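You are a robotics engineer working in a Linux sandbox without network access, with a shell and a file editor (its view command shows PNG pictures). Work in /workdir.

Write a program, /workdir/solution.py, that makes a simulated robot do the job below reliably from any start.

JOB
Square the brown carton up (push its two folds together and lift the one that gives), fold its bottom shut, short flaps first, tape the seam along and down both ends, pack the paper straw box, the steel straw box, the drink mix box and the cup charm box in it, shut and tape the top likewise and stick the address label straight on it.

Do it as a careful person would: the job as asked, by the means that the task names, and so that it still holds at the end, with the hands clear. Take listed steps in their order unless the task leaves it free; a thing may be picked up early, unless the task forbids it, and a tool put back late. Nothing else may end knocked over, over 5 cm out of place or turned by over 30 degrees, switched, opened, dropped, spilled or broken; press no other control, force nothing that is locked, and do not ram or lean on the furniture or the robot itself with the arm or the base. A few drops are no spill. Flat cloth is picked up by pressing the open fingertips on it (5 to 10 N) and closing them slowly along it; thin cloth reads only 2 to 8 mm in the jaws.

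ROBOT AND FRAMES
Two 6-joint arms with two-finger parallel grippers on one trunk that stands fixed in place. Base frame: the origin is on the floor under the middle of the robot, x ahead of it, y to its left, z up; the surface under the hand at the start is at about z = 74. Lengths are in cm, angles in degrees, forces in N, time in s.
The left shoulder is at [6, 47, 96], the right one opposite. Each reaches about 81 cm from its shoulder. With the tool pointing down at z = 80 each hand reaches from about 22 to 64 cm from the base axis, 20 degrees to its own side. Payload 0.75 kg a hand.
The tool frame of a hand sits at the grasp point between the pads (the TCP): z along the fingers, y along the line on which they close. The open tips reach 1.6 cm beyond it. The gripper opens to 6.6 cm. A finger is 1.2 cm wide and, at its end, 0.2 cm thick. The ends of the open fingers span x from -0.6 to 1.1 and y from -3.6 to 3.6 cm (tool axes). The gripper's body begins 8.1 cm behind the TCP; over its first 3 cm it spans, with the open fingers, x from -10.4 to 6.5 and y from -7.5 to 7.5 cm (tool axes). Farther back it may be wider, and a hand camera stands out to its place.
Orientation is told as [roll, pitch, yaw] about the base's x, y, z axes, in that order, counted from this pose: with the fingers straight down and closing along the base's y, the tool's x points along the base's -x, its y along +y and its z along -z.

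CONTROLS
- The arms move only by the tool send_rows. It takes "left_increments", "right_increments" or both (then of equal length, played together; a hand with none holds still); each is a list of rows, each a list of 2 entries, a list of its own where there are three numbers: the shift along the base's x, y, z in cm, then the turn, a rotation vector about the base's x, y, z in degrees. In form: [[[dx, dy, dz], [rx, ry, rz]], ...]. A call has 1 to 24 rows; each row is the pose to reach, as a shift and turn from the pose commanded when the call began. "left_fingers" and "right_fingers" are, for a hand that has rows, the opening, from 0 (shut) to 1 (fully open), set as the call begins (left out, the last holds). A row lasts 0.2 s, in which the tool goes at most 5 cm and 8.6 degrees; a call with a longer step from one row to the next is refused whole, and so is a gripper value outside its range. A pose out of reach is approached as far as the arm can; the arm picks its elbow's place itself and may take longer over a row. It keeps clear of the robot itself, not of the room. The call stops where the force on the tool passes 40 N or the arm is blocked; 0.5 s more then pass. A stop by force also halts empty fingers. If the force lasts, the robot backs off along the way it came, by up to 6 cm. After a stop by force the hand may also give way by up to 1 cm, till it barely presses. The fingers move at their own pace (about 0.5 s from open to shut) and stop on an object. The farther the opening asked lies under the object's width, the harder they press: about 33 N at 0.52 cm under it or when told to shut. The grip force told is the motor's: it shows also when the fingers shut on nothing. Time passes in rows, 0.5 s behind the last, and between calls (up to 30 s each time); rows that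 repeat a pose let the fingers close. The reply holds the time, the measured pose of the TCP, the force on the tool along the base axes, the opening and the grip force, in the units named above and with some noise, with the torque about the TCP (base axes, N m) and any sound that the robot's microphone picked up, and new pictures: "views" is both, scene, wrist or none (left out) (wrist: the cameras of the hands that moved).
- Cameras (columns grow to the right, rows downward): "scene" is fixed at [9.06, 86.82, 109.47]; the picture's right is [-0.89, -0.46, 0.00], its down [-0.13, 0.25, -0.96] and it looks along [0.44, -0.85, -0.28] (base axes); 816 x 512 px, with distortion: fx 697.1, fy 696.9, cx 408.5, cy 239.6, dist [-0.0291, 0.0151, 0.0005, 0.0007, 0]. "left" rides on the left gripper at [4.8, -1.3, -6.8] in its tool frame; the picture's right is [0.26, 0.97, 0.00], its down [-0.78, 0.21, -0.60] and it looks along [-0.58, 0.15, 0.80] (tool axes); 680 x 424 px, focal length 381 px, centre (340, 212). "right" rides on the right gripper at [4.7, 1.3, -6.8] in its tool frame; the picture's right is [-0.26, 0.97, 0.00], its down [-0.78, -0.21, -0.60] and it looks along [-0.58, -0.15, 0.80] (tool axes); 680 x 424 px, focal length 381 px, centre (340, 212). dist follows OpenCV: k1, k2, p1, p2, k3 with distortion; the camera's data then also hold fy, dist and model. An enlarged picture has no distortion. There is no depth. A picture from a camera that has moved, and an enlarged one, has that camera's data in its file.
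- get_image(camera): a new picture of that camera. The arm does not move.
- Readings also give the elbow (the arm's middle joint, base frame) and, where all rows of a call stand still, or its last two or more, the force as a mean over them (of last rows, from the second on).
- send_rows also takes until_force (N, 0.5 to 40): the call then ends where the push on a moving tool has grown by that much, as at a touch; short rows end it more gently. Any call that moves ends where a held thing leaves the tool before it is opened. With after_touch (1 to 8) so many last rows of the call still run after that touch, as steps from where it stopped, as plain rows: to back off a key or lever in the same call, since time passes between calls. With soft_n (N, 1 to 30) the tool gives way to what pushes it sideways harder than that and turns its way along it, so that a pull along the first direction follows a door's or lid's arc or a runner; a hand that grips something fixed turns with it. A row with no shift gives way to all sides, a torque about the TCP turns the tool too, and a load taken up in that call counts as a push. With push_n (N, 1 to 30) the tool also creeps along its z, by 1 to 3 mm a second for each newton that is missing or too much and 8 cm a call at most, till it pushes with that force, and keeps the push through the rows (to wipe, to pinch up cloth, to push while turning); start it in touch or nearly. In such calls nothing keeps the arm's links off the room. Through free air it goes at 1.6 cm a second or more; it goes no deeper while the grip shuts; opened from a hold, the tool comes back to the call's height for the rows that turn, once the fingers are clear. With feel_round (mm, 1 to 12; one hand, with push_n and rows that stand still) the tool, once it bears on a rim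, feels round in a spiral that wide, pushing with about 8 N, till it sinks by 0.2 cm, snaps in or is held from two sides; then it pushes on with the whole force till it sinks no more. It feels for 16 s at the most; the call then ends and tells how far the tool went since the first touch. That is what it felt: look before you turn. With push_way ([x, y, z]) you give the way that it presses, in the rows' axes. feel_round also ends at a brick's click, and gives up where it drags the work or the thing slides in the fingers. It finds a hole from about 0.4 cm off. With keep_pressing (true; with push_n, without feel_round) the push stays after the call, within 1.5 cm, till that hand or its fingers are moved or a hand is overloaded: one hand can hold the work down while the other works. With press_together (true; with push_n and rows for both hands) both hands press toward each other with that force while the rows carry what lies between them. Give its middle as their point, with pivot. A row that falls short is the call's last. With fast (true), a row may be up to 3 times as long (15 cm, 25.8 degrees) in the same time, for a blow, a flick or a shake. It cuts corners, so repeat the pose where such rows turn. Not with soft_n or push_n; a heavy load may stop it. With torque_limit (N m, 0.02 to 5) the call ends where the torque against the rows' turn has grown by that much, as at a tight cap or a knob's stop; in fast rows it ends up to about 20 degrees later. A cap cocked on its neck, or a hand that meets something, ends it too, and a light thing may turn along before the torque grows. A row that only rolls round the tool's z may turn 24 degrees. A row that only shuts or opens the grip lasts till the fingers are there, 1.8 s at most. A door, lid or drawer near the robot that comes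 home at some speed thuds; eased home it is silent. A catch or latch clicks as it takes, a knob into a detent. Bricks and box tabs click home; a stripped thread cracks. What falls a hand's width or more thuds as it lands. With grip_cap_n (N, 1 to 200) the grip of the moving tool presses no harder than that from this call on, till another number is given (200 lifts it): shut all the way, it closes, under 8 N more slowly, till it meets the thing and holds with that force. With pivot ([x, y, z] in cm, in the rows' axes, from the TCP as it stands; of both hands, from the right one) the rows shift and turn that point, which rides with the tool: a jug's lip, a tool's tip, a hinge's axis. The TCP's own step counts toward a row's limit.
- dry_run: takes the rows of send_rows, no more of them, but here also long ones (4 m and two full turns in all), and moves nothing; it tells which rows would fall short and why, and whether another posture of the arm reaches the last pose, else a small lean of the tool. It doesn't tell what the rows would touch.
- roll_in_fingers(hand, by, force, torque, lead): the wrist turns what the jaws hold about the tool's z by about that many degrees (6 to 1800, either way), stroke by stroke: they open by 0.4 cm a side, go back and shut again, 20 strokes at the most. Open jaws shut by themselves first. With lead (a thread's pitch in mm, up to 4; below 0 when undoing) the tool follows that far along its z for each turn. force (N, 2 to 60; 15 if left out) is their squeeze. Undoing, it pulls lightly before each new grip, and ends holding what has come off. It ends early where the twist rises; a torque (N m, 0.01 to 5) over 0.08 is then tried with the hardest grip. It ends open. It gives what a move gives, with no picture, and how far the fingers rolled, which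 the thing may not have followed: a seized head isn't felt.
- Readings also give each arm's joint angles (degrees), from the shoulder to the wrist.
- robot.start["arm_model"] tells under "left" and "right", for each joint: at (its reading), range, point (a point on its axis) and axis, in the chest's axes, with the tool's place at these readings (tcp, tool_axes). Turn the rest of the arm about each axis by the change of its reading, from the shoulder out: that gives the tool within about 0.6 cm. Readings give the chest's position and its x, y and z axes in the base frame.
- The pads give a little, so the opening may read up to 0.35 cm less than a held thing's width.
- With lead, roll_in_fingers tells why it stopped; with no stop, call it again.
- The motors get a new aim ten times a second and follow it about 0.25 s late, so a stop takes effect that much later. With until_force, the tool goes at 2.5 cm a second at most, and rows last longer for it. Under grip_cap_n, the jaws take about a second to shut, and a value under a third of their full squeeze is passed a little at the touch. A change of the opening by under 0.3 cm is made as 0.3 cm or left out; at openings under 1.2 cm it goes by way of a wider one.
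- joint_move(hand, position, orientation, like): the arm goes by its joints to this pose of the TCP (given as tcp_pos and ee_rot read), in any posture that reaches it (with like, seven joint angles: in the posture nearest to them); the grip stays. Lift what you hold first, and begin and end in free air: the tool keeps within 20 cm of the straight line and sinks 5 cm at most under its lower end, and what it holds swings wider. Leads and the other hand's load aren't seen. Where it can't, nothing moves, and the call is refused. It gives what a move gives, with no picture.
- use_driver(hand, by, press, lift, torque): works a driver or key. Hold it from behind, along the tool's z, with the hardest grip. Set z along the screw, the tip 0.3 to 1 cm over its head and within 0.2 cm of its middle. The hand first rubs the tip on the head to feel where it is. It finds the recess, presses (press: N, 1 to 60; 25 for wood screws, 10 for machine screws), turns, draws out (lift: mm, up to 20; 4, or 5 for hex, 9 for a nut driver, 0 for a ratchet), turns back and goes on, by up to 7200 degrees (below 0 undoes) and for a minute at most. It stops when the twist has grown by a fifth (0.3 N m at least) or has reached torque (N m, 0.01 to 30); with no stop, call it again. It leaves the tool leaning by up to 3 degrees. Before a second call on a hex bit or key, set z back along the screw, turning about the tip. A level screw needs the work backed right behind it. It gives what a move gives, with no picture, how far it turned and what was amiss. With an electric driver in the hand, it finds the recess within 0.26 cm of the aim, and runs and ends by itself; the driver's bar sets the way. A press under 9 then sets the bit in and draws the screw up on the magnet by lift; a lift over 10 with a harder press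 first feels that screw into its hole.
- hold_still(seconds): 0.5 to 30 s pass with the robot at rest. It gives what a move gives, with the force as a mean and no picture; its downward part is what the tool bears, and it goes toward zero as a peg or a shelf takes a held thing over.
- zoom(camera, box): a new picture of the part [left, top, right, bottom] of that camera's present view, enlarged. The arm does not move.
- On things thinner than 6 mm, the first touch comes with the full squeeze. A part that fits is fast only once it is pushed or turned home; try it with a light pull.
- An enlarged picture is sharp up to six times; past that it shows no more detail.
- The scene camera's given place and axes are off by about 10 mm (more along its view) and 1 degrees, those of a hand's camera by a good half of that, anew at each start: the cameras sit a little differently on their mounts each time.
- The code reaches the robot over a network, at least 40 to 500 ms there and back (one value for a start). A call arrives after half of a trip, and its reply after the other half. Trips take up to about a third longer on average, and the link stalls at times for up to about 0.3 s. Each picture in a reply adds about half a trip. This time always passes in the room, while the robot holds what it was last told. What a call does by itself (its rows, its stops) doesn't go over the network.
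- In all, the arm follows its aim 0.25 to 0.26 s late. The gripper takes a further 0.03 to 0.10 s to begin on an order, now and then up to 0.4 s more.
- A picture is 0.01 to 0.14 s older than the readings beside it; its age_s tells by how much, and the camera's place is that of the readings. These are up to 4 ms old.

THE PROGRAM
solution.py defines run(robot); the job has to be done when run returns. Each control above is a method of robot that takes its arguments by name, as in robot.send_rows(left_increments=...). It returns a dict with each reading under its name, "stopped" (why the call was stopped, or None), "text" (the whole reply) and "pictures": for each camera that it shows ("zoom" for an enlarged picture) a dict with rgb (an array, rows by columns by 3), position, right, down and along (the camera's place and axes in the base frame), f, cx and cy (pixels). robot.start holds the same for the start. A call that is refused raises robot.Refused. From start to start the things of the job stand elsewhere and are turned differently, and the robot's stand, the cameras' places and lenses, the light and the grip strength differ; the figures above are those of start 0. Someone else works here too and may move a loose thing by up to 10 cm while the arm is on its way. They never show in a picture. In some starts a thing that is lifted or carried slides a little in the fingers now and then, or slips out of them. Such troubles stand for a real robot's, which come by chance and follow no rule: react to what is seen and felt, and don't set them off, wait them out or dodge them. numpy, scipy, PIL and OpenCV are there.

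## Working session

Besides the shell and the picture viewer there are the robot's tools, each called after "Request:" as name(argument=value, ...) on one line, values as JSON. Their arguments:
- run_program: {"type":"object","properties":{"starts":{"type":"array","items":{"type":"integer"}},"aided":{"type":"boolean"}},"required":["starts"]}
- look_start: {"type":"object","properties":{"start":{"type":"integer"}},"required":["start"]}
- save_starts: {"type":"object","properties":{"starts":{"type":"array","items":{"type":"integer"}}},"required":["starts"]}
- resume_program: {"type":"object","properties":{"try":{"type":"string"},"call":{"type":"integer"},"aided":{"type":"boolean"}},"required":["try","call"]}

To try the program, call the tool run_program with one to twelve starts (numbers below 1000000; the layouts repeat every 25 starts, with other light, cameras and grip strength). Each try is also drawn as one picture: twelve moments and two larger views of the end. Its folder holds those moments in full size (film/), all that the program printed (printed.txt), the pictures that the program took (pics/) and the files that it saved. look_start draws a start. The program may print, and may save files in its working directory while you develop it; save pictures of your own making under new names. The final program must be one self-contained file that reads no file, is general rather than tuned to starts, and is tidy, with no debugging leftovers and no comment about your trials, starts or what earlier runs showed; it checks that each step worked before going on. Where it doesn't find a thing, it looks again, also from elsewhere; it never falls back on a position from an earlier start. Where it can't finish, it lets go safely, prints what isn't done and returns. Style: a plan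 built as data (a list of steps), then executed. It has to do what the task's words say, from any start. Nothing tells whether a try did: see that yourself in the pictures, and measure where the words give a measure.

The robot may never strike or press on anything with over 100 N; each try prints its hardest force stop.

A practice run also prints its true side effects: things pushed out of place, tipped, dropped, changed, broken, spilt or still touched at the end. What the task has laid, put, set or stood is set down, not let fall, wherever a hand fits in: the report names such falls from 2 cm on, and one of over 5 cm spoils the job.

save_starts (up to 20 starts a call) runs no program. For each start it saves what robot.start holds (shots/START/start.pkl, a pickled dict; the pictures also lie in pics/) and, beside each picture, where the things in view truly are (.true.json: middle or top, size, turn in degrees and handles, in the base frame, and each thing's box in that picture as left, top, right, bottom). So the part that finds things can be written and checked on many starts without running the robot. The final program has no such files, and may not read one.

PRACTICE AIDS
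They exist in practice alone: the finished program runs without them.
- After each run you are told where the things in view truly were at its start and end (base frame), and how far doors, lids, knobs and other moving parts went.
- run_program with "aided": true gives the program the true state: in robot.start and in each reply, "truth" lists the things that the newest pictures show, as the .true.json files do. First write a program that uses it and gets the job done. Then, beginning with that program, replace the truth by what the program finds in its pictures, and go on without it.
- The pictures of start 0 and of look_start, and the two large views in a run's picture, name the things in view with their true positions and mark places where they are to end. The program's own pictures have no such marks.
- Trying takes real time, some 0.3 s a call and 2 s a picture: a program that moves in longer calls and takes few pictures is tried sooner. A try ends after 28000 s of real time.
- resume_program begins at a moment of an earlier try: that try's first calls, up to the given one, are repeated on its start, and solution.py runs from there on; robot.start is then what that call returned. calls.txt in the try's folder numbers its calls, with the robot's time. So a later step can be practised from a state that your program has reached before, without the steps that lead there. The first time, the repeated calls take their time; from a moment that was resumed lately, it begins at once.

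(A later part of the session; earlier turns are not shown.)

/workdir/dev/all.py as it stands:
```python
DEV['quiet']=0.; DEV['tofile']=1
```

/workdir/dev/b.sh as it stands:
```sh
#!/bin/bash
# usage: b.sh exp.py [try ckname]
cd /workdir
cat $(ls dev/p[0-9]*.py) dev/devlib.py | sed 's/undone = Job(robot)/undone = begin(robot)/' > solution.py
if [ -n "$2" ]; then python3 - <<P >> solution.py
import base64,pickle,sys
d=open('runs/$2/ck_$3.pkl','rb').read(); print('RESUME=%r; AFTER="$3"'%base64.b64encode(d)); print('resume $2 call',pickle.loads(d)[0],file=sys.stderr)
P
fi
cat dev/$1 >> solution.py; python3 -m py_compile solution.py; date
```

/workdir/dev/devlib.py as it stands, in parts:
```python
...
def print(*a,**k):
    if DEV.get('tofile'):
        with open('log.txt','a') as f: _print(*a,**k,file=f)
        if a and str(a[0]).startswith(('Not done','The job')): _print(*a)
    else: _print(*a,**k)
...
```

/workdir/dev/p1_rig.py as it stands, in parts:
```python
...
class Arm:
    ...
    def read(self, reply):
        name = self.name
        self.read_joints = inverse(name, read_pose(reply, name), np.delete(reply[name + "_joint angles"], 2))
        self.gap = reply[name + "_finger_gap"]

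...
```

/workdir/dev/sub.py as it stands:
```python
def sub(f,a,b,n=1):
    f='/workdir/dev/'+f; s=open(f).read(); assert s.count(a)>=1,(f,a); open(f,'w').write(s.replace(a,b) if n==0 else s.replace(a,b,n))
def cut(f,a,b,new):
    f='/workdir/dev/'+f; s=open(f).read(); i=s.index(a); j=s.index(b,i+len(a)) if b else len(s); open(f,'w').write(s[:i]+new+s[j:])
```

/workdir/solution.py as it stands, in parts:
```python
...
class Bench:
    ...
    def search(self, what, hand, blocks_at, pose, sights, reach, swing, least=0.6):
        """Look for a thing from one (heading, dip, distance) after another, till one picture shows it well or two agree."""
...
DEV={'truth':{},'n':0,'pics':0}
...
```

```bash
cd /workdir; cat dev/p1_rig.py dev/p4_eyes.py
```

```text
# ---------------------------------------------------------------- moving the arms

JOINT_FRICTION = vec(0.23, 0.68, 0.46, 0.18, 0.14, 0.39)  # degrees by which each joint trails its aim
JOINT_SAG = np.array([[0, 0.026, 0.024, 0, 0, 0],  # degrees per cm of lever: of the wrist,
                      [0, 0, 0.01, 0.014, 0.02, 0],  # of the hand's length
                      [0, 0, 0, 0, 0.28, 0.35]])  # and of the tool's x axis
JOINT_GIVE = vec(0.21, 0.21, 0.21, 1.0, 1.0, 1.0)  # degrees per N m
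FULL_GAP = 6.6
TIP = 1.6  # the fingertips reach this far beyond the TCP
FLANK = 21  # degrees by which the fingers widen on the side away from the camera
HAND_OUTLINE = np.array([[0, 3.6, TIP], [0, -3.6, TIP], [6.5, 0, -7], [-10.5, 0, -11], [0, 7.5, -8], [0, -7.5, -8],
                         [0, 0, -24]])


class Trouble(Exception):
    """A step has not worked."""


def sag(hand, joints):
    """The angles by which the aims have to lead for the arm to bear its own weight."""
    def heights(q):
        pose = forward(hand, q)
        return vec(pose.p[2] - HAND_LENGTH * pose.r[2, 2], HAND_LENGTH * pose.r[2, 2], pose.r[2, 0])

    levers = (np.array([heights(joints + step) for step in np.eye(6)]) - heights(joints)) / np.radians(1)
    return (JOINT_SAG * levers.T).sum(axis=0)


def give(hand, joints, point, force):
    """The angles by which the joints yield to a force on a point of the tool."""
    def place(q):
        return forward(hand, q) @ point

    levers = (np.array([place(joints + step) for step in np.eye(6)]) - place(joints)) / np.radians(1) / 100
    return JOINT_GIVE * (levers @ force)


def at_tip(point, axes):
    """The tool pose that has its fingertips at `point`."""
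    return Pose(point - TIP * axes[:, 2], axes)


class Push(Pose):
    """A tool pose in which a point of the tool presses with a force."""

    def __init__(self, pose, force, point=TIP * Z):
        super().__init__(pose.p, pose.r)
        self.force, self.point = np.array(force, float), point


def between(a, b, share):
    """The goal part way from one goal to another."""
    pushes = [goal for goal in (a, b) if isinstance(goal, Push)]
    if not pushes:
        return a.toward(b, share)
    first, last = (getattr(goal, "force", np.zeros(3)) for goal in (a, b))
    return Push(a.toward(b, share), first + share * (last - first), pushes[-1].point)


def sweep(hand, joints, hold, first, last, rows=16):
    """Tool poses that carry a held thing's middle along a straight line while the wrist joints turn evenly."""
    start, end = inverse(hand, first @ hold, joints), inverse(hand, last @ hold, EASY_POSTURE)
    poses = []
    for share in np.linspace(0, 1, rows + 1):
        q, wanted = start + share * (end - start), first.p + share * (last.p - first.p)
        q[:3] = optimize.least_squares(lambda arm: forward(hand, vec(*arm, *q[3:])) @ hold.inv().p - wanted, q[:3]).x
        poses.append(forward(hand, q))
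    return poses


def read_pose(reply, hand):
    rot = Rotation.from_euler("xyz", reply[hand + "_ee_rot"], degrees=True).as_matrix()
    return Pose(reply[hand + "_tcp_pos"], rot @ TOOL_DOWN)


def camera_pose(picture):
    axes = np.column_stack([picture["right"], picture["down"], picture["along"]])
    return Pose(picture["position"], Rotation.from_matrix(axes).as_matrix())


class Arm:
    """Where one hand truly is and is meant to be, and the command that brings the soft joints there."""

    def __init__(self, name, start):
        self.name = name
        self.error = np.zeros(6)  # true joint angles less the read ones
        self.mount = read_pose(start, name).inv() @ camera_pose(start["pictures"][name])
        self.mount_error = Pose()
        self.load = None  # the point of the tool at which a held thing weighs, and its weight
        self.outline = HAND_OUTLINE
        self.read(start)
        self.stand()
        self.sent = Pose(forward(name, self.joints + sag(name, self.joints)).p, TOOL_DOWN)

    def read(self, reply):
        name = self.name
        self.read_joints = inverse(name, read_pose(reply, name), np.delete(reply[name + "_joint angles"], 2))
        self.gap = reply[name + "_finger_gap"]

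    @property
    def pose(self):
        return forward(self.name, self.read_joints + self.error)

    def stand(self):
        """Take the present pose as the goal, as the robot does after a stop."""
        self.joints, self.goal = self.read_joints + self.error, self.pose
        self.lag, self.trim, self.lead = np.zeros(6), np.zeros(6), np.zeros(6)
        self.sent = forward(self.name, self.read_joints)

    def calibrate(self, numbers):
        self.joints = self.joints + numbers[6:] - self.error
        self.mount_error, self.error = Pose(numbers[:3], turn(numbers[3:6])), numbers[6:]
        self.goal = forward(self.name, self.joints)

    def command_for(self, goal):
        joints = inverse(self.name, goal, self.joints)
        self.lag = np.clip(self.lag + 3 * (joints - self.joints), -JOINT_FRICTION, JOINT_FRICTION)
        self.joints, self.goal = joints, goal
        self.lead = self.lag + self.trim + sag(self.name, joints)
        if self.load:
            self.lead -= give(self.name, joints, self.load[0], -Z * self.load[1])
        if isinstance(goal, Push):
            self.lead += give(self.name, joints, goal.point, goal.force)
        return forward(self.name, np.clip(joints - self.error + self.lead, JOINT_LOW + 1, JOINT_HIGH - 1))


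class Rig:
    """The two arms, moved by poses."""

    right_limit = -66.0  # the hands keep this side of the wall at the table's right end

    def __init__(self, robot):
        self.robot = robot
        self.arms = {hand: Arm(hand, robot.start) for hand in HANDS}
        self.left, self.right = self.arms["left"], self.arms["right"]
        self.ceiling = TABLE + 10  # the hands travel above this height
        self.heard = ""

    def in_reach(self, hand, pose):
        """Whether the arm can stand there with room to spare, clear of the trunk and the wall."""
        wrist = pose @ vec(0, 0, -HAND_LENGTH)
        return (np.linalg.norm(wrist - SHOULDER[hand]) < 58 and wrist[0] > np.interp(wrist[2], [100, 112], [21, 13])
                and np.linalg.norm((wrist - SHOULDER[hand])[:2]) > 15 and (pose @ HAND_OUTLINE)[:, 1].min() > self.right_limit)

    def note(self, reply):
        for hand, arm in self.arms.items():
            if hand + "_tcp_pos" in reply:
                arm.read(reply)
        self.heard += "".join(line for line in reply["text"].splitlines() if line.startswith("heard"))
        return reply

    def play(self, paths, gaps=None, **options):
        """Send lists of goal poses, one for each row. Returns why the call was stopped, or None."""
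        commands = self.within_row_limits({h: [self.arms[h].command_for(g) for g in path] for h, path in paths.items()})
        fingers = {h + "_fingers": float(np.clip(g / FULL_GAP, 0, 1)) for h, g in (gaps or {}).items()}
        for first in range(0, max(map(len, commands.values())), 22):
            rows = {}
            for hand, poses in commands.items():
                arm, part = self.arms[hand], poses[first:first + 22]
                rows[hand + "_increments"] = [
                    [(c.p - arm.sent.p).tolist(), turn_vector(c.r @ arm.sent.r.T).tolist()] for c in part]
                arm.sent = part[-1]
            reply = self.note(self.robot.send_rows(**rows, **fingers, **options))
            for hand in commands:
                arm = self.arms[hand]
                if reply["stopped"]:
                    arm.stand()
                elif re.search(rf"{hand} hand out of reach.*\b{len(part)}\b", reply["text"]):
                    arm.sent = forward(hand, arm.read_joints + arm.lead)
            if reply["stopped"]:
                return reply["stopped"]
        for hand in commands:
            arm = self.arms[hand]
            arm.joints = inverse(hand, arm.goal, arm.read_joints)
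        return None

    def within_row_limits(self, commands):
        """Split rows that are too long."""
        out = {h: [self.arms[h].sent] for h in commands}
        for row in zip(*commands.values()):
            last = {h: out[h][-1] for h in commands}
            parts = 1 + int(max(np.max(last[h].gap(c) / vec(4.8, 8.0)) for h, c in zip(commands, row)))
            for hand, pose in zip(commands, row):
                out[hand] += [last[hand].toward(pose, (k + 1) / parts) for k in range(parts)]
        return {h: poses[1:] for h, poses in out.items()}

    def move(self, left=None, right=None, step=4.0, spin=7.0, rest=0, gaps=None, **options):
        """Go straight to a pose, or through a list of them; `step` cm and `spin` degrees a row at most."""
        ways = {h: w if isinstance(w, list) else [w] for h, w in zip(HANDS, (left, right)) if w is not None}
        for hand in gaps or {}:
            ways.setdefault(hand, [self.arms[hand].goal])
        paths = {h: [self.arms[h].goal] for h in ways}
        for leg in range(max(map(len, ways.values()))):
            ends = {h: (paths[h][-1], w[min(leg, len(w) - 1)]) for h, w in ways.items()}
            rows = 1 + int(max(np.max(a.gap(b) / vec(step, spin)) for a, b in ends.values()) - 1e-6)
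            rise = max(np.linalg.norm(getattr(b, "force", 0) - getattr(a, "force", 0)) for a, b in ends.values())
            rows = max(rows, int(rise / 4))
            for hand, (a, b) in ends.items():
                paths[hand] += [between(a, b, (k + 1) / rows) for k in range(rows)]
        stopped = self.play({h: p[1:] + p[-1:] * rest for h, p in paths.items()}, gaps, **options)
        if stopped and "until_force" not in options:
            raise Trouble(f"a move was stopped: {stopped}")
        return stopped

    def travel(self, left=None, right=None, gaps=None):
        """Go joint by joint, above the ceiling, to a pose or to the first of a list in a posture that suits all."""
        ways = {}
        for hand, goal in zip(HANDS, (left, right)):
            if goal is not None:
                arm = self.arms[hand]
                joints = best_posture(hand, goal if isinstance(goal, list) else [goal], arm.joints)[0]
                if joints[4] * arm.joints[4] < 150:
                    self.flip_wrist(arm, joints)
                ways[hand], arm.trim = (arm.joints, joints), np.zeros(6)
        rows = 1 + int(max(np.abs(b - a).max() for a, b in ways.values()) / 6)
        paths = {}
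        for hand, (a, b) in ways.items():
            poses = [forward(hand, a + (b - a) * k / rows) for k in range(rows + 1)]
            paths[hand] = [self.lifted(self.arms[hand], pose) for pose in poses] + poses[-1:]
        self.move(**paths, spin=7.7, rest=1, gaps=gaps)

    def lifted(self, arm, pose, spare=0.0):
        return pose + Z * max(0, self.ceiling + spare - (pose @ arm.outline)[:, 2].min())

    def flip_wrist(self, arm, joints):
        """Rows cannot be trusted to lead through the straight wrist, so the arm goes by its joints: all the way, or just through."""
        self.move(**{arm.name: self.lifted(arm, arm.goal, 5)})
        for share in (1, min(1, (abs(arm.joints[4]) + 20) / (abs(arm.joints[4]) + abs(joints[4])))):
            wanted = arm.joints + share * (joints - arm.joints)
            goal = self.lifted(arm, forward(arm.name, wanted), 5)
            wanted = inverse(arm.name, goal, wanted)
            command = forward(arm.name, wanted - arm.error + sag(arm.name, wanted))
            angles = Rotation.from_matrix(command.r @ TOOL_DOWN).as_euler("xyz", degrees=True)
            try:
                reply = self.note(self.robot.joint_move(hand=arm.name, position=command.p.tolist(), orientation=angles.tolist(),
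                                                        like=np.insert(wanted, 2, 0).tolist()))
            except self.robot.Refused:
                continue
            arm.stand()
            if reply["stopped"]:
                break
            arm.joints, arm.goal, arm.sent = wanted, goal, command
            return
        raise Trouble(f"the {arm.name} arm does not get its wrist turned over")

    def settle(self, *hands, within=0.15, tries=2):
        """In free air: trim the commands until the hands stand where they are meant to."""
        for _ in range(tries):
            off = [self.arms[h] for h in hands if np.any(self.arms[h].pose.gap(self.arms[h].goal) > vec(within, 0.8))]
            if not off:
                break
            for arm in off:
                miss = np.clip(arm.joints - arm.read_joints - arm.error, -2, 2)
                arm.trim, arm.lag = arm.trim + 0.8 * miss, np.clip(arm.lag + 1.5 * miss, -JOINT_FRICTION, JOINT_FRICTION)
            self.move(**{arm.name: arm.goal for arm in off}, rest=1)

    def grip(self, rows=4, **gaps):
        options = {k: gaps.pop(k) for k in list(gaps) if k not in HANDS}
        self.move(gaps=gaps, rest=rows - 1, **options)


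# ---------------------------------------------------------------- looking

PARK = {"left": Pose((30, 46, 108), TOOL_DOWN), "right": Pose((30, -46, 108), TOOL_DOWN)}
SIDE = {"left": 1, "right": -1}
OTHER = {"left": "right", "right": "left"}


def heading_of(direction):
    return atand(direction[1], direction[0])


class Eyes:
    """Takes pictures with the hands' cameras and calibrates the arms by them."""

    def __init__(self, rig):
        self.rig, self.white = rig, {}

    def shoot(self, hand):
        arm, picture = self.rig.arms[hand], self.rig.robot.get_image(camera=hand)["pictures"][hand]
        joints = inverse(hand, camera_pose(picture) @ arm.mount.inv(), arm.read_joints)
        pose = forward(hand, joints + arm.error) @ arm.mount @ arm.mount_error
        view = View(picture["rgb"], Camera(pose, picture["f"], vec(picture["cx"], picture["cy"]) - 0.5), self.white.get(hand))
        view.hand, view.joints = hand, joints
        self.white[hand] = view.white
        return view

    def viewpoints(self, hand, target, heading, dip, distance, rolls=range(0, 360, 20)):
        """Tool poses, with their joint angles, from which the camera sees the target between the open fingers."""
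        along = vec(cosd(heading) * cosd(dip), sind(heading) * cosd(dip), -sind(dip))
        for roll in rolls:
            axes = aim(along, vec(-sind(heading), cosd(heading), 0)) @ turn(Z, roll) @ turn(X, -6)
            pose = Pose(target - distance * along, axes) @ self.rig.arms[hand].mount.inv()
            if self.rig.in_reach(hand, pose):
                for joints in postures(hand, pose):
                    if joint_margin(joints) > 12 and abs(joints[4]) > 25:
                        yield pose, joints

    def look(self, hand, target, heading, dip, distance, **limits):
        """A picture from the given side and steepness, or from the nearest to them that the arm can reach."""
        arm = self.rig.arms[hand]
        easy = heading_of(target - SHOULDER[hand])
        sights = [(heading + share * wrap(easy - heading), dip + share * (50 - dip), distance) for share in np.linspace(0, 1, 6)]
        sights += [(towards, steep, distance * share) for share in (1, 0.8, 1.25) for steep in (62, 78, 38) for towards in (heading, easy)]
        for sight in sights:
            choice = [(np.abs(joints - arm.joints).max() + 200 * (joints[4] < 0), pose) for pose, joints
                      in self.viewpoints(hand, target, *sight, **limits) if (pose @ HAND_OUTLINE)[:, 2].min() > TABLE + 9]
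            if choice:
                self.rig.travel(**{hand: min(choice, key=lambda entry: entry[0])[1]}, gaps={hand: FULL_GAP})
                return self.shoot(hand)
        raise Trouble(f"the {hand} hand cannot get to look there")

    def spread_viewpoints(self, hand, target, count):
        """Viewpoints whose wrist angles differ as much as possible."""
        pool = [(pose, joints) for heading in range(-150, 180, 30) for dip, distance in ((42, 44), (58, 38), (78, 41))
                for pose, joints in self.viewpoints(hand, target, heading, dip, distance)
                if joints[4] > 0 and np.abs(joints[3:]).max() < 125 and pose.p[0] < 58 and pose.p[2] > TABLE + 21
                and (pose @ HAND_OUTLINE)[:, 2].min() > TABLE + 17]
        angles = np.array([joints * vec(1.5, 1.5, 1.5, 1, 1.5, 0.7) for _, joints in pool])
        picked = [np.argmax(angles[:, 5])]
        while len(picked) < count:
            picked.append(np.argmax(np.linalg.norm(angles[:, None] - angles[picked], axis=2).min(axis=1)))
        return [pool[k][0] for k in sorted(picked, key=lambda k: angles[k, 5])]

    def calibrate(self, pose):
        """Find each arm's joint and camera errors from many views of the flat carton that lies near a pose."""
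        views = []
        for hand in HANDS:
            for viewpoint in self.spread_viewpoints(hand, pose.p, 7):
                self.rig.travel(**{hand: viewpoint})
                views.append(self.shoot(hand))
            self.rig.travel(**{hand: PARK[hand]})

        def cameras(numbers):
            errors = dict(zip(HANDS, numbers[:24].reshape(2, 12)))
            for view in views:
                error = errors[view.hand]
                eye = forward(view.hand, view.joints + error[6:]) @ self.rig.arms[view.hand].mount
                yield Camera(eye @ Pose(error[:3], turn(error[3:6])), view.camera.focus, view.camera.centre)

        def build(numbers):
            blocks = flat_carton(slid(pose, numbers[24:])).blocks()
            return [(camera, blocks) for camera in cameras(numbers)]

        marks = vec((8, 12, 1), (-8, 12, 1), (8, -12, 1), (-8, -12, 1))
        seen = [view.camera.project(slide([view], flat_carton(pose).blocks(), pose, 6, 8) @ marks) for view in views]
        spread = vec(*[0.4, 0.4, 0.8, 0.35, 0.35, 0.35, 1, 1, 1, 2.5, 2.5, 2.5] * 2, 4, 4, 6)

        def misses(numbers):
            points = slid(pose, numbers[24:]) @ marks
            pixels = [camera.project(points) - wanted for camera, wanted in zip(cameras(numbers), seen)]
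            return np.concatenate([np.ravel(pixels) / 8, numbers / spread])

        rough = optimize.least_squares(misses, np.zeros(27), loss="soft_l1", x_scale=spread, max_nfev=12).x
        numbers, doubt, support = fit_edges(views, build, np.zeros(27), spread, rough, (20, 14, 10, 7, 5, 3, 3))
        dbg('cal', numbers=numbers, doubt=doubt, support=support, views=views, built=build(numbers))  # DEV
        if support < 0.75:
            raise Trouble("the pictures of the flat carton do not agree")
        for hand, error in zip(HANDS, numbers[:24].reshape(2, 12)):
            self.rig.arms[hand].calibrate(error)
        return slid(pose, numbers[24:])
```

```bash
cd /workdir; grep -n "# DEV\|# TMP\|heard" dev/p[0-9]*.py | cut -c1-170; which pyflakes flake8 pylint; python3 -c "import pyflakes; print('pyflakes ok')"; ls dev
```

```text
dev/p1_rig.py:139:        self.heard = ""
dev/p1_rig.py:151:        self.heard += "".join(line for line in reply["text"].splitlines() if line.startswith("heard"))
dev/p4_eyes.py:97:        dbg('cal', numbers=numbers, doubt=doubt, support=support, views=views, built=build(numbers))  # DEV
dev/p5_job.py:24:            dbg(what, pose=found, support=support, views=[view], built=[(view.camera, blocks_at(found))])  # DEV
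dev/p5_job.py:36:            dbg(what, pose=found, support=support, views=views, built=[(v.camera, blocks_at(found)) for v in views], up=found.r[2])  # DEV
dev/p5_job.py:79:            dbg('hover', pose=found, support=support, views=[view], built=[(view.camera, blocks_at(found))])  # DEV
dev/p5_job.py:106:            dbg('carton', carton=best[0], support=best[1], views=views, built=[(v.camera, best[0].blocks()) for v in views])  # DEV
dev/p5_job.py:119:            dbg('glance', carton=carton, support=support, views=views, built=[(v.camera, carton.blocks()) for v in views])  # DEV
dev/p6_fold.py:78:            print('span',force,flat,span())  # DEV
dev/p7_tape.py:41:    dbg('hold', numbers=numbers.round(1), support=support, views=views, built=build(numbers), score=round(overlap(numbers), 2))  # DEV
dev/p7_tape.py:57:    if facing: print(f'{strength[1:3].min():.2f}/{strength[[0, 3]].max():.2f}', end=' ')  # DEV
dev/p7_tape.py:123:        gsee(self, 'tipped')  # DEV
dev/p7_tape.py:169:        gsee(self, 'nose')  # DEV
dev/p7_tape.py:172:        gsee(self, 'laid')  # DEV
dev/p7_tape.py:207:                    gsee(self, 'sighted')  # DEV
dev/p7_tape.py:221:            gsee(self, f"{(round(y,1),round(z,1),force)} d={depth:.1f} {self.rig.heard[6:]}"); self.rig.heard = ''  # DEV
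dev/p7_tape.py:227:        print('  heard', self.rig.heard); self.rig.heard = ''  # DEV
dev/p7_tape.py:278:                print('  bare', hand, [(round(y), round(z)) for y, z, _ in spots]); view and cv2.imwrite(f"t{DEV['n']}.png", view.rgb[:, :, ::-1])  # D
dev/p8_pack.py:118:        print('  gap', rig.left.gap, (rig.left.pose.p - stowed().p).round(1))  # DEV
dev/p8_pack.py:137:            dbg(name, pose=found, support=support, views=[view], built=[(view.camera, blocks_at(found))])  # DEV
dev/p8z_label.py:76:                dbg('held', numbers=numbers.round(1), support=support, views=views, built=build(numbers))  # DEV
dev/p8z_label.py:106:        lsee(self, 'off', at=label.p)  # DEV
dev/p8z_label.py:116:        lsee(self, 'pressed', at=self.label_place().p)  # DEV
dev/p9_plan.py:64:                if dev_step(self, name, arguments): continue  # DEV
dev/p9_plan.py:68:            dev_trouble(self, trouble)  # DEV
dev/p9_plan.py:97:        if dev_stage(stage.name): undone.remove(stage.name); continue  # DEV
all.py
b.sh
c1.py
c2.py
c3.py
c4.py
c5.py
cal0.pkl
cal2.pkl
clash.py
devlib.py
devlib_old.py
dg.sh
e1.py
e10.py
e11.py
e12.py
e13.py
e14.py
e15.py
e16.py
e17.py
e18.py
e19.py
e2.py
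e20.py
e21.py
e22.py
e23.py
e24.py
e25.py
e26.py
e27.py
e28.py
e29.py
e3.py
e30.py
e31.py
e32.py
e33.py
e34.py
e35.py
e36.py
e37.py
e38.py
e39.py
e4.py
e40.py
e41.py
e42.py
e43.py
e5.py
e6.py
e7.py
e8.py
e9.py
fitj.py
fitj2.py
fitj3.py
fitk.py
g1.py
g2.py
g3.py
g4.py
g5.py
g6.py
g7.py
h1.py
hist.py
k1.py
k2.py
k3.py
k4.py
kin.py
lay.py
ld.py
lib0.py
lo.py
mont.py
off.py
or.py
p0_math.py
p1_rig.py
p2_sight.py
p3_things.py
p4_eyes.py
p5_job.py
p6_fold.py
p7_tape.py
p8_pack.py
p8z_label.py
p9_plan.py
rp.py
s1.py
s2.py
sim.py
sub.py
ts.py
vis.py
vm.sh
zm.shwhich: no pyflakes in (/usr/local/sbin:/usr/local/bin:/usr/sbin:/usr/bin:/sbin:/bin)
which: no flake8 in (/usr/local/sbin:/usr/local/bin:/usr/sbin:/usr/bin:/sbin:/bin)
which: no pylint in (/usr/local/sbin:/usr/local/bin:/usr/sbin:/usr/bin:/sbin:/bin)
Traceback (most recent call last):
  File "<string>", line 1, in <module>
    import pyflakes; print('pyflakes ok')
    ^^^^^^^^^^^^^^^
ModuleNotFoundError: No module named 'pyflakes'
```

```bash
cd /workdir; cat dev/p7_tape.py
```

```text
# ---------------------------------------------------------------- taping

END, TOP = LENGTH / 2 + BOARD, HEIGHT / 2 + BOARD / 2  # the carton's outer faces, from its middle
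GUN_GRASP = Pose((-7.7, -1.75, 0.25), aim(-Z, -X))
PAD = vec(0.55, 0, 0.8)  # the point of the tool about which a held thing swings
# The roller's way: y and z on the carton, the face's normal, the gun's slant, the force and the room left.
LEFT_LEG = [(END, 0.2, 0, 10, 0, 1), (END, 0.2, 0, 10, 0, 0.4), (END, 0.2, 0, 9, 7), (END, 0.2, 0, 9, 7), (END, 2.3, 0, 10, 7),
            (END, 4.4, 0, 12, 7), (END, 4.6, 0, 13, 0, 0.8), (END, TOP, 50, 15, 0, 1.2),
            (9.8, TOP, 90, 17, 0, 0.7), (9.8, TOP, 90, 17, 10), (9.8, TOP, 90, 17, 0, 0.7),  # it hops the edge, lest it drag the carton
            (8.5, TOP, 90, 19, 0, 0.7), (8.5, TOP, 90, 19, 10), (8.5, TOP, 90, 19, 10), (6, TOP, 90, 22, 10), (3, TOP, 90, 26, 10),
            (0, TOP, 90, 30, 10)]
MIDWAY = [(-1, TOP, 90, 40, 0, 1), (-1, TOP, 90, 40, 0, 0.5), (-1, TOP, 90, 40, 10), (-1, TOP, 90, 40, 10)]
RIGHT_LEG = [(-4, TOP, 90, 38, 10), (-7, TOP, 90, 40, 10), (-10.4, TOP, 90, 40, 10), (-10.4, TOP, 90, 40, 0, 1),
             (-END, TOP, 135, 48, 0, 2.2), (-END, 2.7, 180, 52, 0, 2.3), (-END, 3, 180, 54, 0, 0.8), (-END, 3.3, 180, 54, 7),
             (-END, 3.3, 180, 54, 7), (-END, 1.2, 180, 54, 7), (-END, -0.8, 180, 54, 7)]


def gun_hold(numbers):
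    """The tool's pose in the gun's frame: a place, and turns about the gun's x, y (the swing in the fingers) and z."""
    return Pose(numbers[:3], turn(numbers[3:] * vec(1, 0, 1)) @ turn(Y, -numbers[4]) @ GUN_GRASP.r)


def fit_hold(views, tool, carton):
    """How the gun hangs in the fingers, with each picture aligned on the carton, and how well they bear that out."""
    def gun(numbers):
        return hanging_gun_blocks(tool @ gun_hold(numbers[:6]).inv())

    def build(numbers):
        blocks = gun(numbers) + carton.blocks()
        return [(Camera(view.camera.pose + shift, view.camera.focus, view.camera.centre), blocks)
                for view, shift in zip(views, numbers[6:].reshape(-1, 3))]

    def overlap(numbers):
        return sum(view.slide_score(gun(numbers), tool.p, np.zeros((1, 3)))[0] for view in views)

    rough = max((vec(along, -1.6, -0.9, 0, swing, 0) for along in (-9, -11, -13) for swing in range(78, 140, 3)), key=overlap)
    shifts = np.ones(3 * len(views))
    numbers, _, support = fit_edges(views, build, vec(*rough, *0 * shifts), vec(1.5, 0.25, 0.6, 2, 5, 1.2, *0.4 * shifts))
    dbg('hold', numbers=numbers.round(1), support=support, views=views, built=build(numbers), score=round(overlap(numbers), 2))  # DEV
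    return gun_hold(numbers[:6]), overlap(numbers) / len(views)


def gun_on(roller, slant):
    """The hanging gun with its roller at a point, the handle slanting toward the robot's right."""
    axes = turn(X, slant) @ np.column_stack([-Z, Y, X])
    return Pose(roller - axes @ GUN_ROLLER, axes)


def shows_tape(view, at, y, z, normal):
    """Whether the seam is more strongly coloured at (y, z) on the carton than the card on both sides of it."""
    points = at @ vec(*[(x, y, z) for x in (-5, -1.1, 1.1, 5)])
    pixels = view.camera.project(points)[None]
    strength = sample(cv2.blur((view.chroma * np.exp(-1j * np.radians(COLOURS["tape"][0]))).real.astype(np.float32), (5, 5)), pixels)[0]
    facing = unit(view.camera.pose.p - points[1]) @ at.r @ normal > 0.25
    if facing: print(f'{strength[1:3].min():.2f}/{strength[[0, 3]].max():.2f}', end=' ')  # DEV
    return facing and strength[1:3].min() > max(0.3, 1.3 * strength[[0, 3]].max())


class Taping(Folding):
    """The steps with the tape gun."""

    def slide_carton(self, y, slack=1.5):
        """Take the standing carton between the open hands and slide it to its place, square to the robot.

        Only fingertips that stand square to a wall have a hold on it, so the hand with more room lies level.
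        """
        def clamp(at, room, force=0, lift=0):
            return {hand: Push(at @ at_tip(vec(0, side * (END + room), 3 + lift), lean(-side * Y, 85 if hand == flat and not lift else 45)),
                               -side * force * at.r[:, 1]) for hand, side in SIDE.items()}

        rig, goal = self.rig, self.work_place(y, self.carton.pose.p[2] - TABLE, np.eye(3))
        for attempt in range(4):
            off = goal.inv() @ self.carton.upright()
            if abs(off.p[0]) < max(1.3, slack / 2) and abs(off.p[1]) < slack and abs(off.yaw) < 1 + 2 * slack:
                return
            if attempt == 3:
                raise Trouble("the carton does not slide into place")
            flat = "left" if max(y, self.carton.pose.p[1]) < self.goods_edge - 27 else "right"
            self.approach(lambda: clamp(self.carton.upright(), 4, lift=11), dict(left=FULL_GAP, right=FULL_GAP))
            at = self.carton.upright()
            rig.move(**clamp(at, 2), rest=1)
            rig.settle(*HANDS)
            rig.move(**clamp(at, 0), step=1)
            rig.move(**clamp(at, 0, 16), rest=1)
            rig.move(**clamp(goal, 0, 16), step=1.2, spin=2.5, rest=2)
            rig.move(**clamp(goal, 0), rest=1)
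            rig.move(**clamp(goal, 2.5), step=1.5)
            rig.move(**clamp(goal, 4, lift=11))
            self.set_carton(self.carton.moved(goal @ at.inv() @ self.carton.pose))
            self.find_carton()

    def lift_gun(self, grasp, width):
        """Grip the handle and raise it round the nose, so that the gun swings in the fingers till it hangs."""
        rig, gun = self.rig, self.gun
        across, propped = unit(np.cross(Z, gun.r[:, 0])), -np.degrees(np.arcsin(gun.r[2, 0]))
        nose = gun @ (GUN_NOSE * vec(1, 1, gun.r[2, 2]))
        rig.move(right=grasp + 4.5 * Z, rest=1, gaps=dict(right=width + 3))
        rig.settle("right")
        rig.move(right=grasp, step=2, rest=1)
        rig.grip(right=0)
        if not -0.4 < rig.right.gap - width < 0.8:
            raise Trouble("the gun's handle is not between the fingers")
        self.held, self.hold = "tape gun", gun_hold(vec(-9, -1.6, -0.9, 0, 110, 0))
        rig.move(right=[Pose(grasp.turned(turn(across, angle), nose).p, grasp.r) for angle in np.linspace(0, 55 - propped, 5)[1:]],
                 step=1.5, rest=1)
        rig.right.load = (10 * Z, GUN_WEIGHT)
        rig.move(right=rig.right.goal + 13 * Z - 10 * np.cross(across, Z), step=2)

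    def lay_gun_over(self):
        """Lift a gun that has come to stand on its edge, and tip it onto its side near its place."""
        def over(height, tilt, camera_side=Y):
            return level((45, self.label.p[1] - 27, TABLE + height), 40) @ Pose(r=lean(X, tilt, camera_side))

        rig, face = self.rig, self.gun.r[:, 2]
        along = np.cross(Z, face)
        grasp = Pose(self.gun @ vec(-7.7, -1.7, 0), aim(face * face[2] - Z, along * np.sign(along @ vec(-1, 0.5, 0))))
        rig.travel(right=grasp + 15 * Z, gaps=dict(right=FULL_GAP))
        self.lift_gun(grasp, 3.2)
        rig.travel(right=over(36, 0))
        rig.move(right=[over(26, 65), over(11, 70)], step=2, spin=5, rest=1)
        gsee(self, 'tipped')  # DEV
        self.held = rig.right.load = None
        self.lost["tape gun"] = rig.right.pose @ (10 * Z)
        rig.grip(right=FULL_GAP)
        rig.move(right=[over(11, 70, -Z), over(26, 60, -Z)], step=2, spin=4)
        self.gun = self.find_fallen("tape gun", "right", hanging_gun_blocks)

    def take_gun(self):
        """Take the gun so that it hangs from the fingers like a pen."""
        def grasp_of(gun):
            face = np.sign(gun.r[2, 2])
            return Pose(gun @ (GUN_GRASP.p * vec(1, 1, face)), aim(-Z + gun.r[:, 1] * gun.r[2, 1], -face * gun.r[:, 0]))

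        rig = self.rig
        if "tape gun" in self.lost:
            self.gun = self.find_fallen("tape gun", "right", hanging_gun_blocks)
        if abs(self.gun.r[2, 1]) > 0.7:
            self.lay_gun_over()
        gun = self.gun = self.hover("right", gun_model(self.gun), self.gun, lambda at: grasp_of(at) + 15 * Z, self.find_gun)
        self.gun_home = self.gun_home or gun
        self.lift_gun(grasp_of(gun), 2)
        high = rig.right.goal
        rig.move(right=high.turned(turn(high.r[:, 1], -40 * (gun.r[2, 2] > 0)), high.p), step=2, spin=4, rest=3)
        if np.any(self.gun_home.gap(gun) > vec(12, 40)):
            rig.travel(right=Pose(self.gun_home @ vec(-8, 0, 33), lean(X, 40)))

    def fetch_gun(self):
        """Put the gun back if it has slipped out."""
        if "tape gun" in self.lost or np.any(self.gun_home.gap(self.gun) > vec(12, 20)):
            self.take_gun()
            self.put_gun()

    def put_gun(self):
        """Stand the nose where it lay and lower the handle round it, so that the gun swings back in the fingers."""
        def tilted(angle):
            return home.turned(turn(home.r[:, 1], angle), home @ GUN_NOSE) + 0.5 * sind(angle) * Z

        def lowered(angle):
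            axes = first.toward(home @ GUN_GRASP, 1 - angle / 72).r
            return Pose(tilted(angle) @ (self.hold @ PAD) - axes @ PAD, axes)

        rig, home = self.rig, self.gun_home
        first = tilted(72) @ self.hold
        rig.move(right=[first + max(12, rig.right.goal.p[2] - first.p[2]) * Z, first + 4 * Z], step=3, spin=5, rest=1)
        rig.settle("right")
        rig.move(right=first, step=1, rest=1)
        gsee(self, 'nose')  # DEV
        rig.right.load = None
        rig.move(right=[lowered(angle) for angle in range(64, -1, -8)], step=1.2, spin=4, rest=2)
        gsee(self, 'laid')  # DEV
        self.held = None
        rig.grip(right=5)
        rig.move(right=rig.right.goal + 14 * Z)
        self.lost["tape gun"] = home.p
        self.gun = self.find_gun(home)
        del self.lost["tape gun"]
        if np.any(home.gap(self.gun) > vec(3.5, 20)):
            raise Trouble("the gun is not back in its place")

    def rolling(self, at, y, z, normal, slant, force=0, room=0):
        """The tool's goal for the roller on the carton at (y, z), whose face there looks `normal` degrees from left to up."""
        away = vec(0, cosd(normal), sind(normal))
        gun = at @ gun_on(vec(0, y, z) + (ROLLER_RADIUS + room) * away, slant)
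        tool, push = gun @ self.hold, -force * at.r @ away
        twist = (np.cross(push, gun @ GUN_ROLLER - tool.p) + np.cross(GUN_WEIGHT * Z, gun @ GUN_ROLL - tool.p)) @ at.r[:, 0] / 100
        flex = np.sign(twist) * np.interp(abs(twist), [0.3, 0.8, 1.5], [0, 5.5, 6.3])
        return Push(tool.turned(turn(at.r[:, 0], -flex), tool.p), push, self.hold.inv() @ GUN_ROLLER)

    def sight_gun(self, clearance):
        """Hold the gun over the seam and see from the left how it hangs."""
        rig, before = self.rig, self.carton.pose
        self.eyes.look("left", before.p, -55, 52, 48)
        if not self.carton_is_there() and np.any(before.gap(self.carton.pose) > vec(2, 6)):
            raise Trouble("the carton has left the place for taping")
        at = self.carton.upright()
        over = self.rolling(at, -3, TOP, 90, 35, room=clearance)
        rig.move(right=[rig.right.goal + max(0, over.p[2] + 2 - rig.right.goal.p[2]) * Z, over], step=3, spin=5, rest=2)
        views = []
        for heading, dip in [(-65, 30), (-88, 26), (-110, 28), (-80, 45), (-100, 40)]:
            views.append(self.eyes.look("left", at @ vec(0, -4, TOP + clearance + 3), heading, dip, 38, rolls=(-20, 0, 20, 160, 180, 200)))
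            if len(views) > 2:
                hold, match = fit_hold(views, rig.right.pose, self.carton)
                if match > 0.2:
                    self.hold = hold
                    gsee(self, 'sighted')  # DEV
                    return
        raise Trouble("the gun is not seen in the hand")

    def stroke(self, at, points):
        """Roll through points on the carton, making up at each for the soft arm's straying and for the face's true depth."""
        arm, strayed, depth = self.rig.right, 0.0, 0.0
        for y, z, normal, slant, force, *room in points:
            goal = self.rolling(at, y, z, normal, slant, force, *room)
            inward, depth = -at.r @ vec(0, cosd(normal), sind(normal)), depth if force else 0.0
            self.rig.move(right=Push(goal - strayed * at.r[:, 0] + depth * inward, goal.force, goal.point), step=0.7, spin=2.5, rest=1)
            miss = arm.pose @ goal.point - goal @ goal.point
            strayed = np.clip(strayed + 0.8 * miss @ at.r[:, 0], -2, 2)
            depth = np.clip(depth + 0.8 * (miss @ inward - depth), -1.5, 2) if force else 0.0
            gsee(self, f"{(round(y,1),round(z,1),force)} d={depth:.1f} {self.rig.heard[6:]}"); self.rig.heard = ''  # DEV

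    def tear_off(self, at):
        """Draw the gun up from the right end until the tape parts at the blade."""
        self.rig.move(right=[self.rolling(at, -END, -0.8, 180, 52, room=2.5), self.rolling(at, -END, TOP + 4, 180, 40, room=5),
                             self.rolling(at, -END, TOP + 8, 180, 35, room=5)], step=1.2, spin=4, rest=1)
        print('  heard', self.rig.heard); self.rig.heard = ''  # DEV

    def tack_seam(self, end):
        """With the long flaps held down, tape the right half of the seam, which keeps them shut."""
        def holder(height):
            return at @ at_tip(vec(0, 6.5, TOP + height), lean(-Y, 41))

        flaps = [(wall, end) for wall in LONG]
        if min(self.carton.flaps[flap] for flap in flaps) > 78:
            return
        self.sight_gun(8)
        rig, at = self.rig, self.carton.upright()
        rig.move(right=self.rolling(at, -7, TOP, 90, 42, room=8), spin=5)
        rig.travel(left=[holder(8.5), holder(0)])
        rig.settle("left")
        rig.move(left=[holder(0.3), Push(holder(0.3), -13 * Z)], step=1.2, rest=1)
        rig.move(right=self.rolling(at, -1, TOP, 90, 40, room=2.5), step=2)
        self.stroke(at, MIDWAY + RIGHT_LEG)
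        self.tear_off(at)
        rig.move(left=[holder(0.3), holder(8.5)], step=1.5)
        self.set_carton(self.carton.bent({(wall, end): 90 for wall in WALLS}))
        self.find_carton(flaps, ["left"])
        if min(self.carton.flaps[flap] for flap in flaps) < 78:
            raise Trouble("the tape does not hold the flaps")

    def tape_seam(self):
        """One strip up the left end, along the seam and down the right end, with the carton held beside the seam."""
        def holder(height):
            return at @ at_tip(vec(-5.5, 5, TOP + height), lean(turn(Z, -25) @ X, 47) @ turn(Z, 30))

        self.sight_gun(4)
        rig, at = self.rig, self.carton.upright()
        rig.move(right=self.rolling(at, -7, TOP, 90, 42, room=6), spin=5)
        rig.travel(left=[holder(5), holder(0)], gaps=dict(left=0))
        rig.settle("left")
        rig.move(left=[holder(0.7), Push(holder(0.7), -23 * Z)], step=1, rest=1)
        rig.move(right=[self.rolling(at, END, TOP, 90, 20, room=3), self.rolling(at, END, TOP, 0, 13, room=2.5),
                        self.rolling(at, END, 0.5, 0, 10, room=2)], step=2, spin=4)
        self.stroke(at, LEFT_LEG + RIGHT_LEG)
        self.tear_off(at)
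        rig.move(left=[holder(0.7), holder(6)], step=1.5)

    def check_tape(self):
        """Look along the seam from both ends: it has to show the tape's colour all the way and down both walls."""
        self.find_carton()
        at = self.carton.upright()
        spots = [(y, TOP, Z) for y in range(-10, 11, 2)] + [(side * END, z, side * Y) for side in (-1, 1) for z in (4, 3, 2)]
        for heading, dip in [(90, 42), (65, 32), (110, 55)]:
            for hand in HANDS:
                view = self.eyes.look(hand, at @ (3 * Z), -SIDE[hand] * heading, dip, 37)
                spots = [spot for spot in spots if not shows_tape(view, at, *spot)]
                print('  bare', hand, [(round(y), round(z)) for y, z, _ in spots]); view and cv2.imwrite(f"t{DEV['n']}.png", view.rgb[:, :, ::-1])  # DEV
            if not spots:
                return
        raise Trouble("the tape does not cover the seam and both ends")
```

```bash
cd /workdir; cat > dev/final.py <<'E'
"""Build the final solution.py and lint it."""
import ast, builtins, glob, re, sys
src = "".join(open(f).read() for f in sorted(glob.glob('/workdir/dev/p[0-9]*.py')))
lines = [l for l in src.splitlines() if not re.search(r'# (DEV|TMP)\b', l)]
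src = "\n".join(lines) + "\n"
out = sys.argv[1] if len(sys.argv) > 1 else '/workdir/solution.py'
open(out, 'w').write(src)
tree = ast.parse(src)
defined, used, attrs_def, attrs_used = set(dir(builtins)), {}, {}, set()
top = {}
for n in ast.walk(tree):
    if isinstance(n, ast.Name):
        if isinstance(n.ctx, ast.Load): used.setdefault(n.id, n.lineno)
        else: defined.add(n.id)
    elif isinstance(n, (ast.FunctionDef, ast.ClassDef)): defined.add(n.name); top[n.name] = n.lineno
    elif isinstance(n, ast.arg): defined.add(n.arg)
    elif isinstance(n, ast.alias): defined.add(n.asname or n.name); top[n.asname or n.name] = 0
    elif isinstance(n, ast.ExceptHandler) and n.name: defined.add(n.name)
    elif isinstance(n, ast.Attribute):
        if isinstance(n.ctx, ast.Load): attrs_used.add(n.attr)
        else: attrs_def[n.attr] = n.lineno
    elif isinstance(n, ast.Constant) and isinstance(n.value, str): attrs_used.add(n.value)
for n in tree.body:
    if isinstance(n, ast.Assign):
        for t in ast.walk(n):
            if isinstance(t, ast.Name) and isinstance(t.ctx, ast.Store) and t.id.isupper(): top[t.id] = n.lineno
print('undefined:', {k: v for k, v in used.items() if k not in defined})
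print('unused top:', {k: v for k, v in top.items() if k not in used and k not in attrs_used and not k.startswith('__')})
print('unused attrs:', {k: v for k, v in attrs_def.items() if k not in attrs_used})
for f in ast.walk(tree):
    if isinstance(f, ast.FunctionDef):
        st = {n.id for n in ast.walk(f) if isinstance(n, ast.Name) and isinstance(n.ctx, ast.Store)} | {a.arg for a in f.args.args}
        ld = {n.id for n in ast.walk(f) if isinstance(n, ast.Name) and isinstance(n.ctx, ast.Load)}
        if st - ld - {'_', 'self'}: print('unused local', f.name, st - ld - {'_', 'self'})
print(len(lines), 'lines; longest', max(map(len, lines)), '; >130:', sum(len(l) > 130 for l in lines))
E
python3 - <<'E'
exec(open('/workdir/dev/sub.py').read())
sub('p1_rig.py','''        self.heard = ""
''','''        self.heard = ""  # DEV
''')
sub('p1_rig.py','''if line.startswith("heard"))
''','''if line.startswith("heard"))  # DEV
''')
E
python3 dev/final.py /tmp/fin.py; dev/b.sh all.py
```

```text
undefined: {}
unused top: {'run': 1928, 'OTHER': 825}
unused attrs: {}
unused local fit_hold {'support'}
unused local calibrate {'doubt'}
unused local approach {'attempt'}
unused local standoffs {'at'}
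1937 lines; longest 145 ; >130: 19
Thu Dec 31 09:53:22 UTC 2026
```

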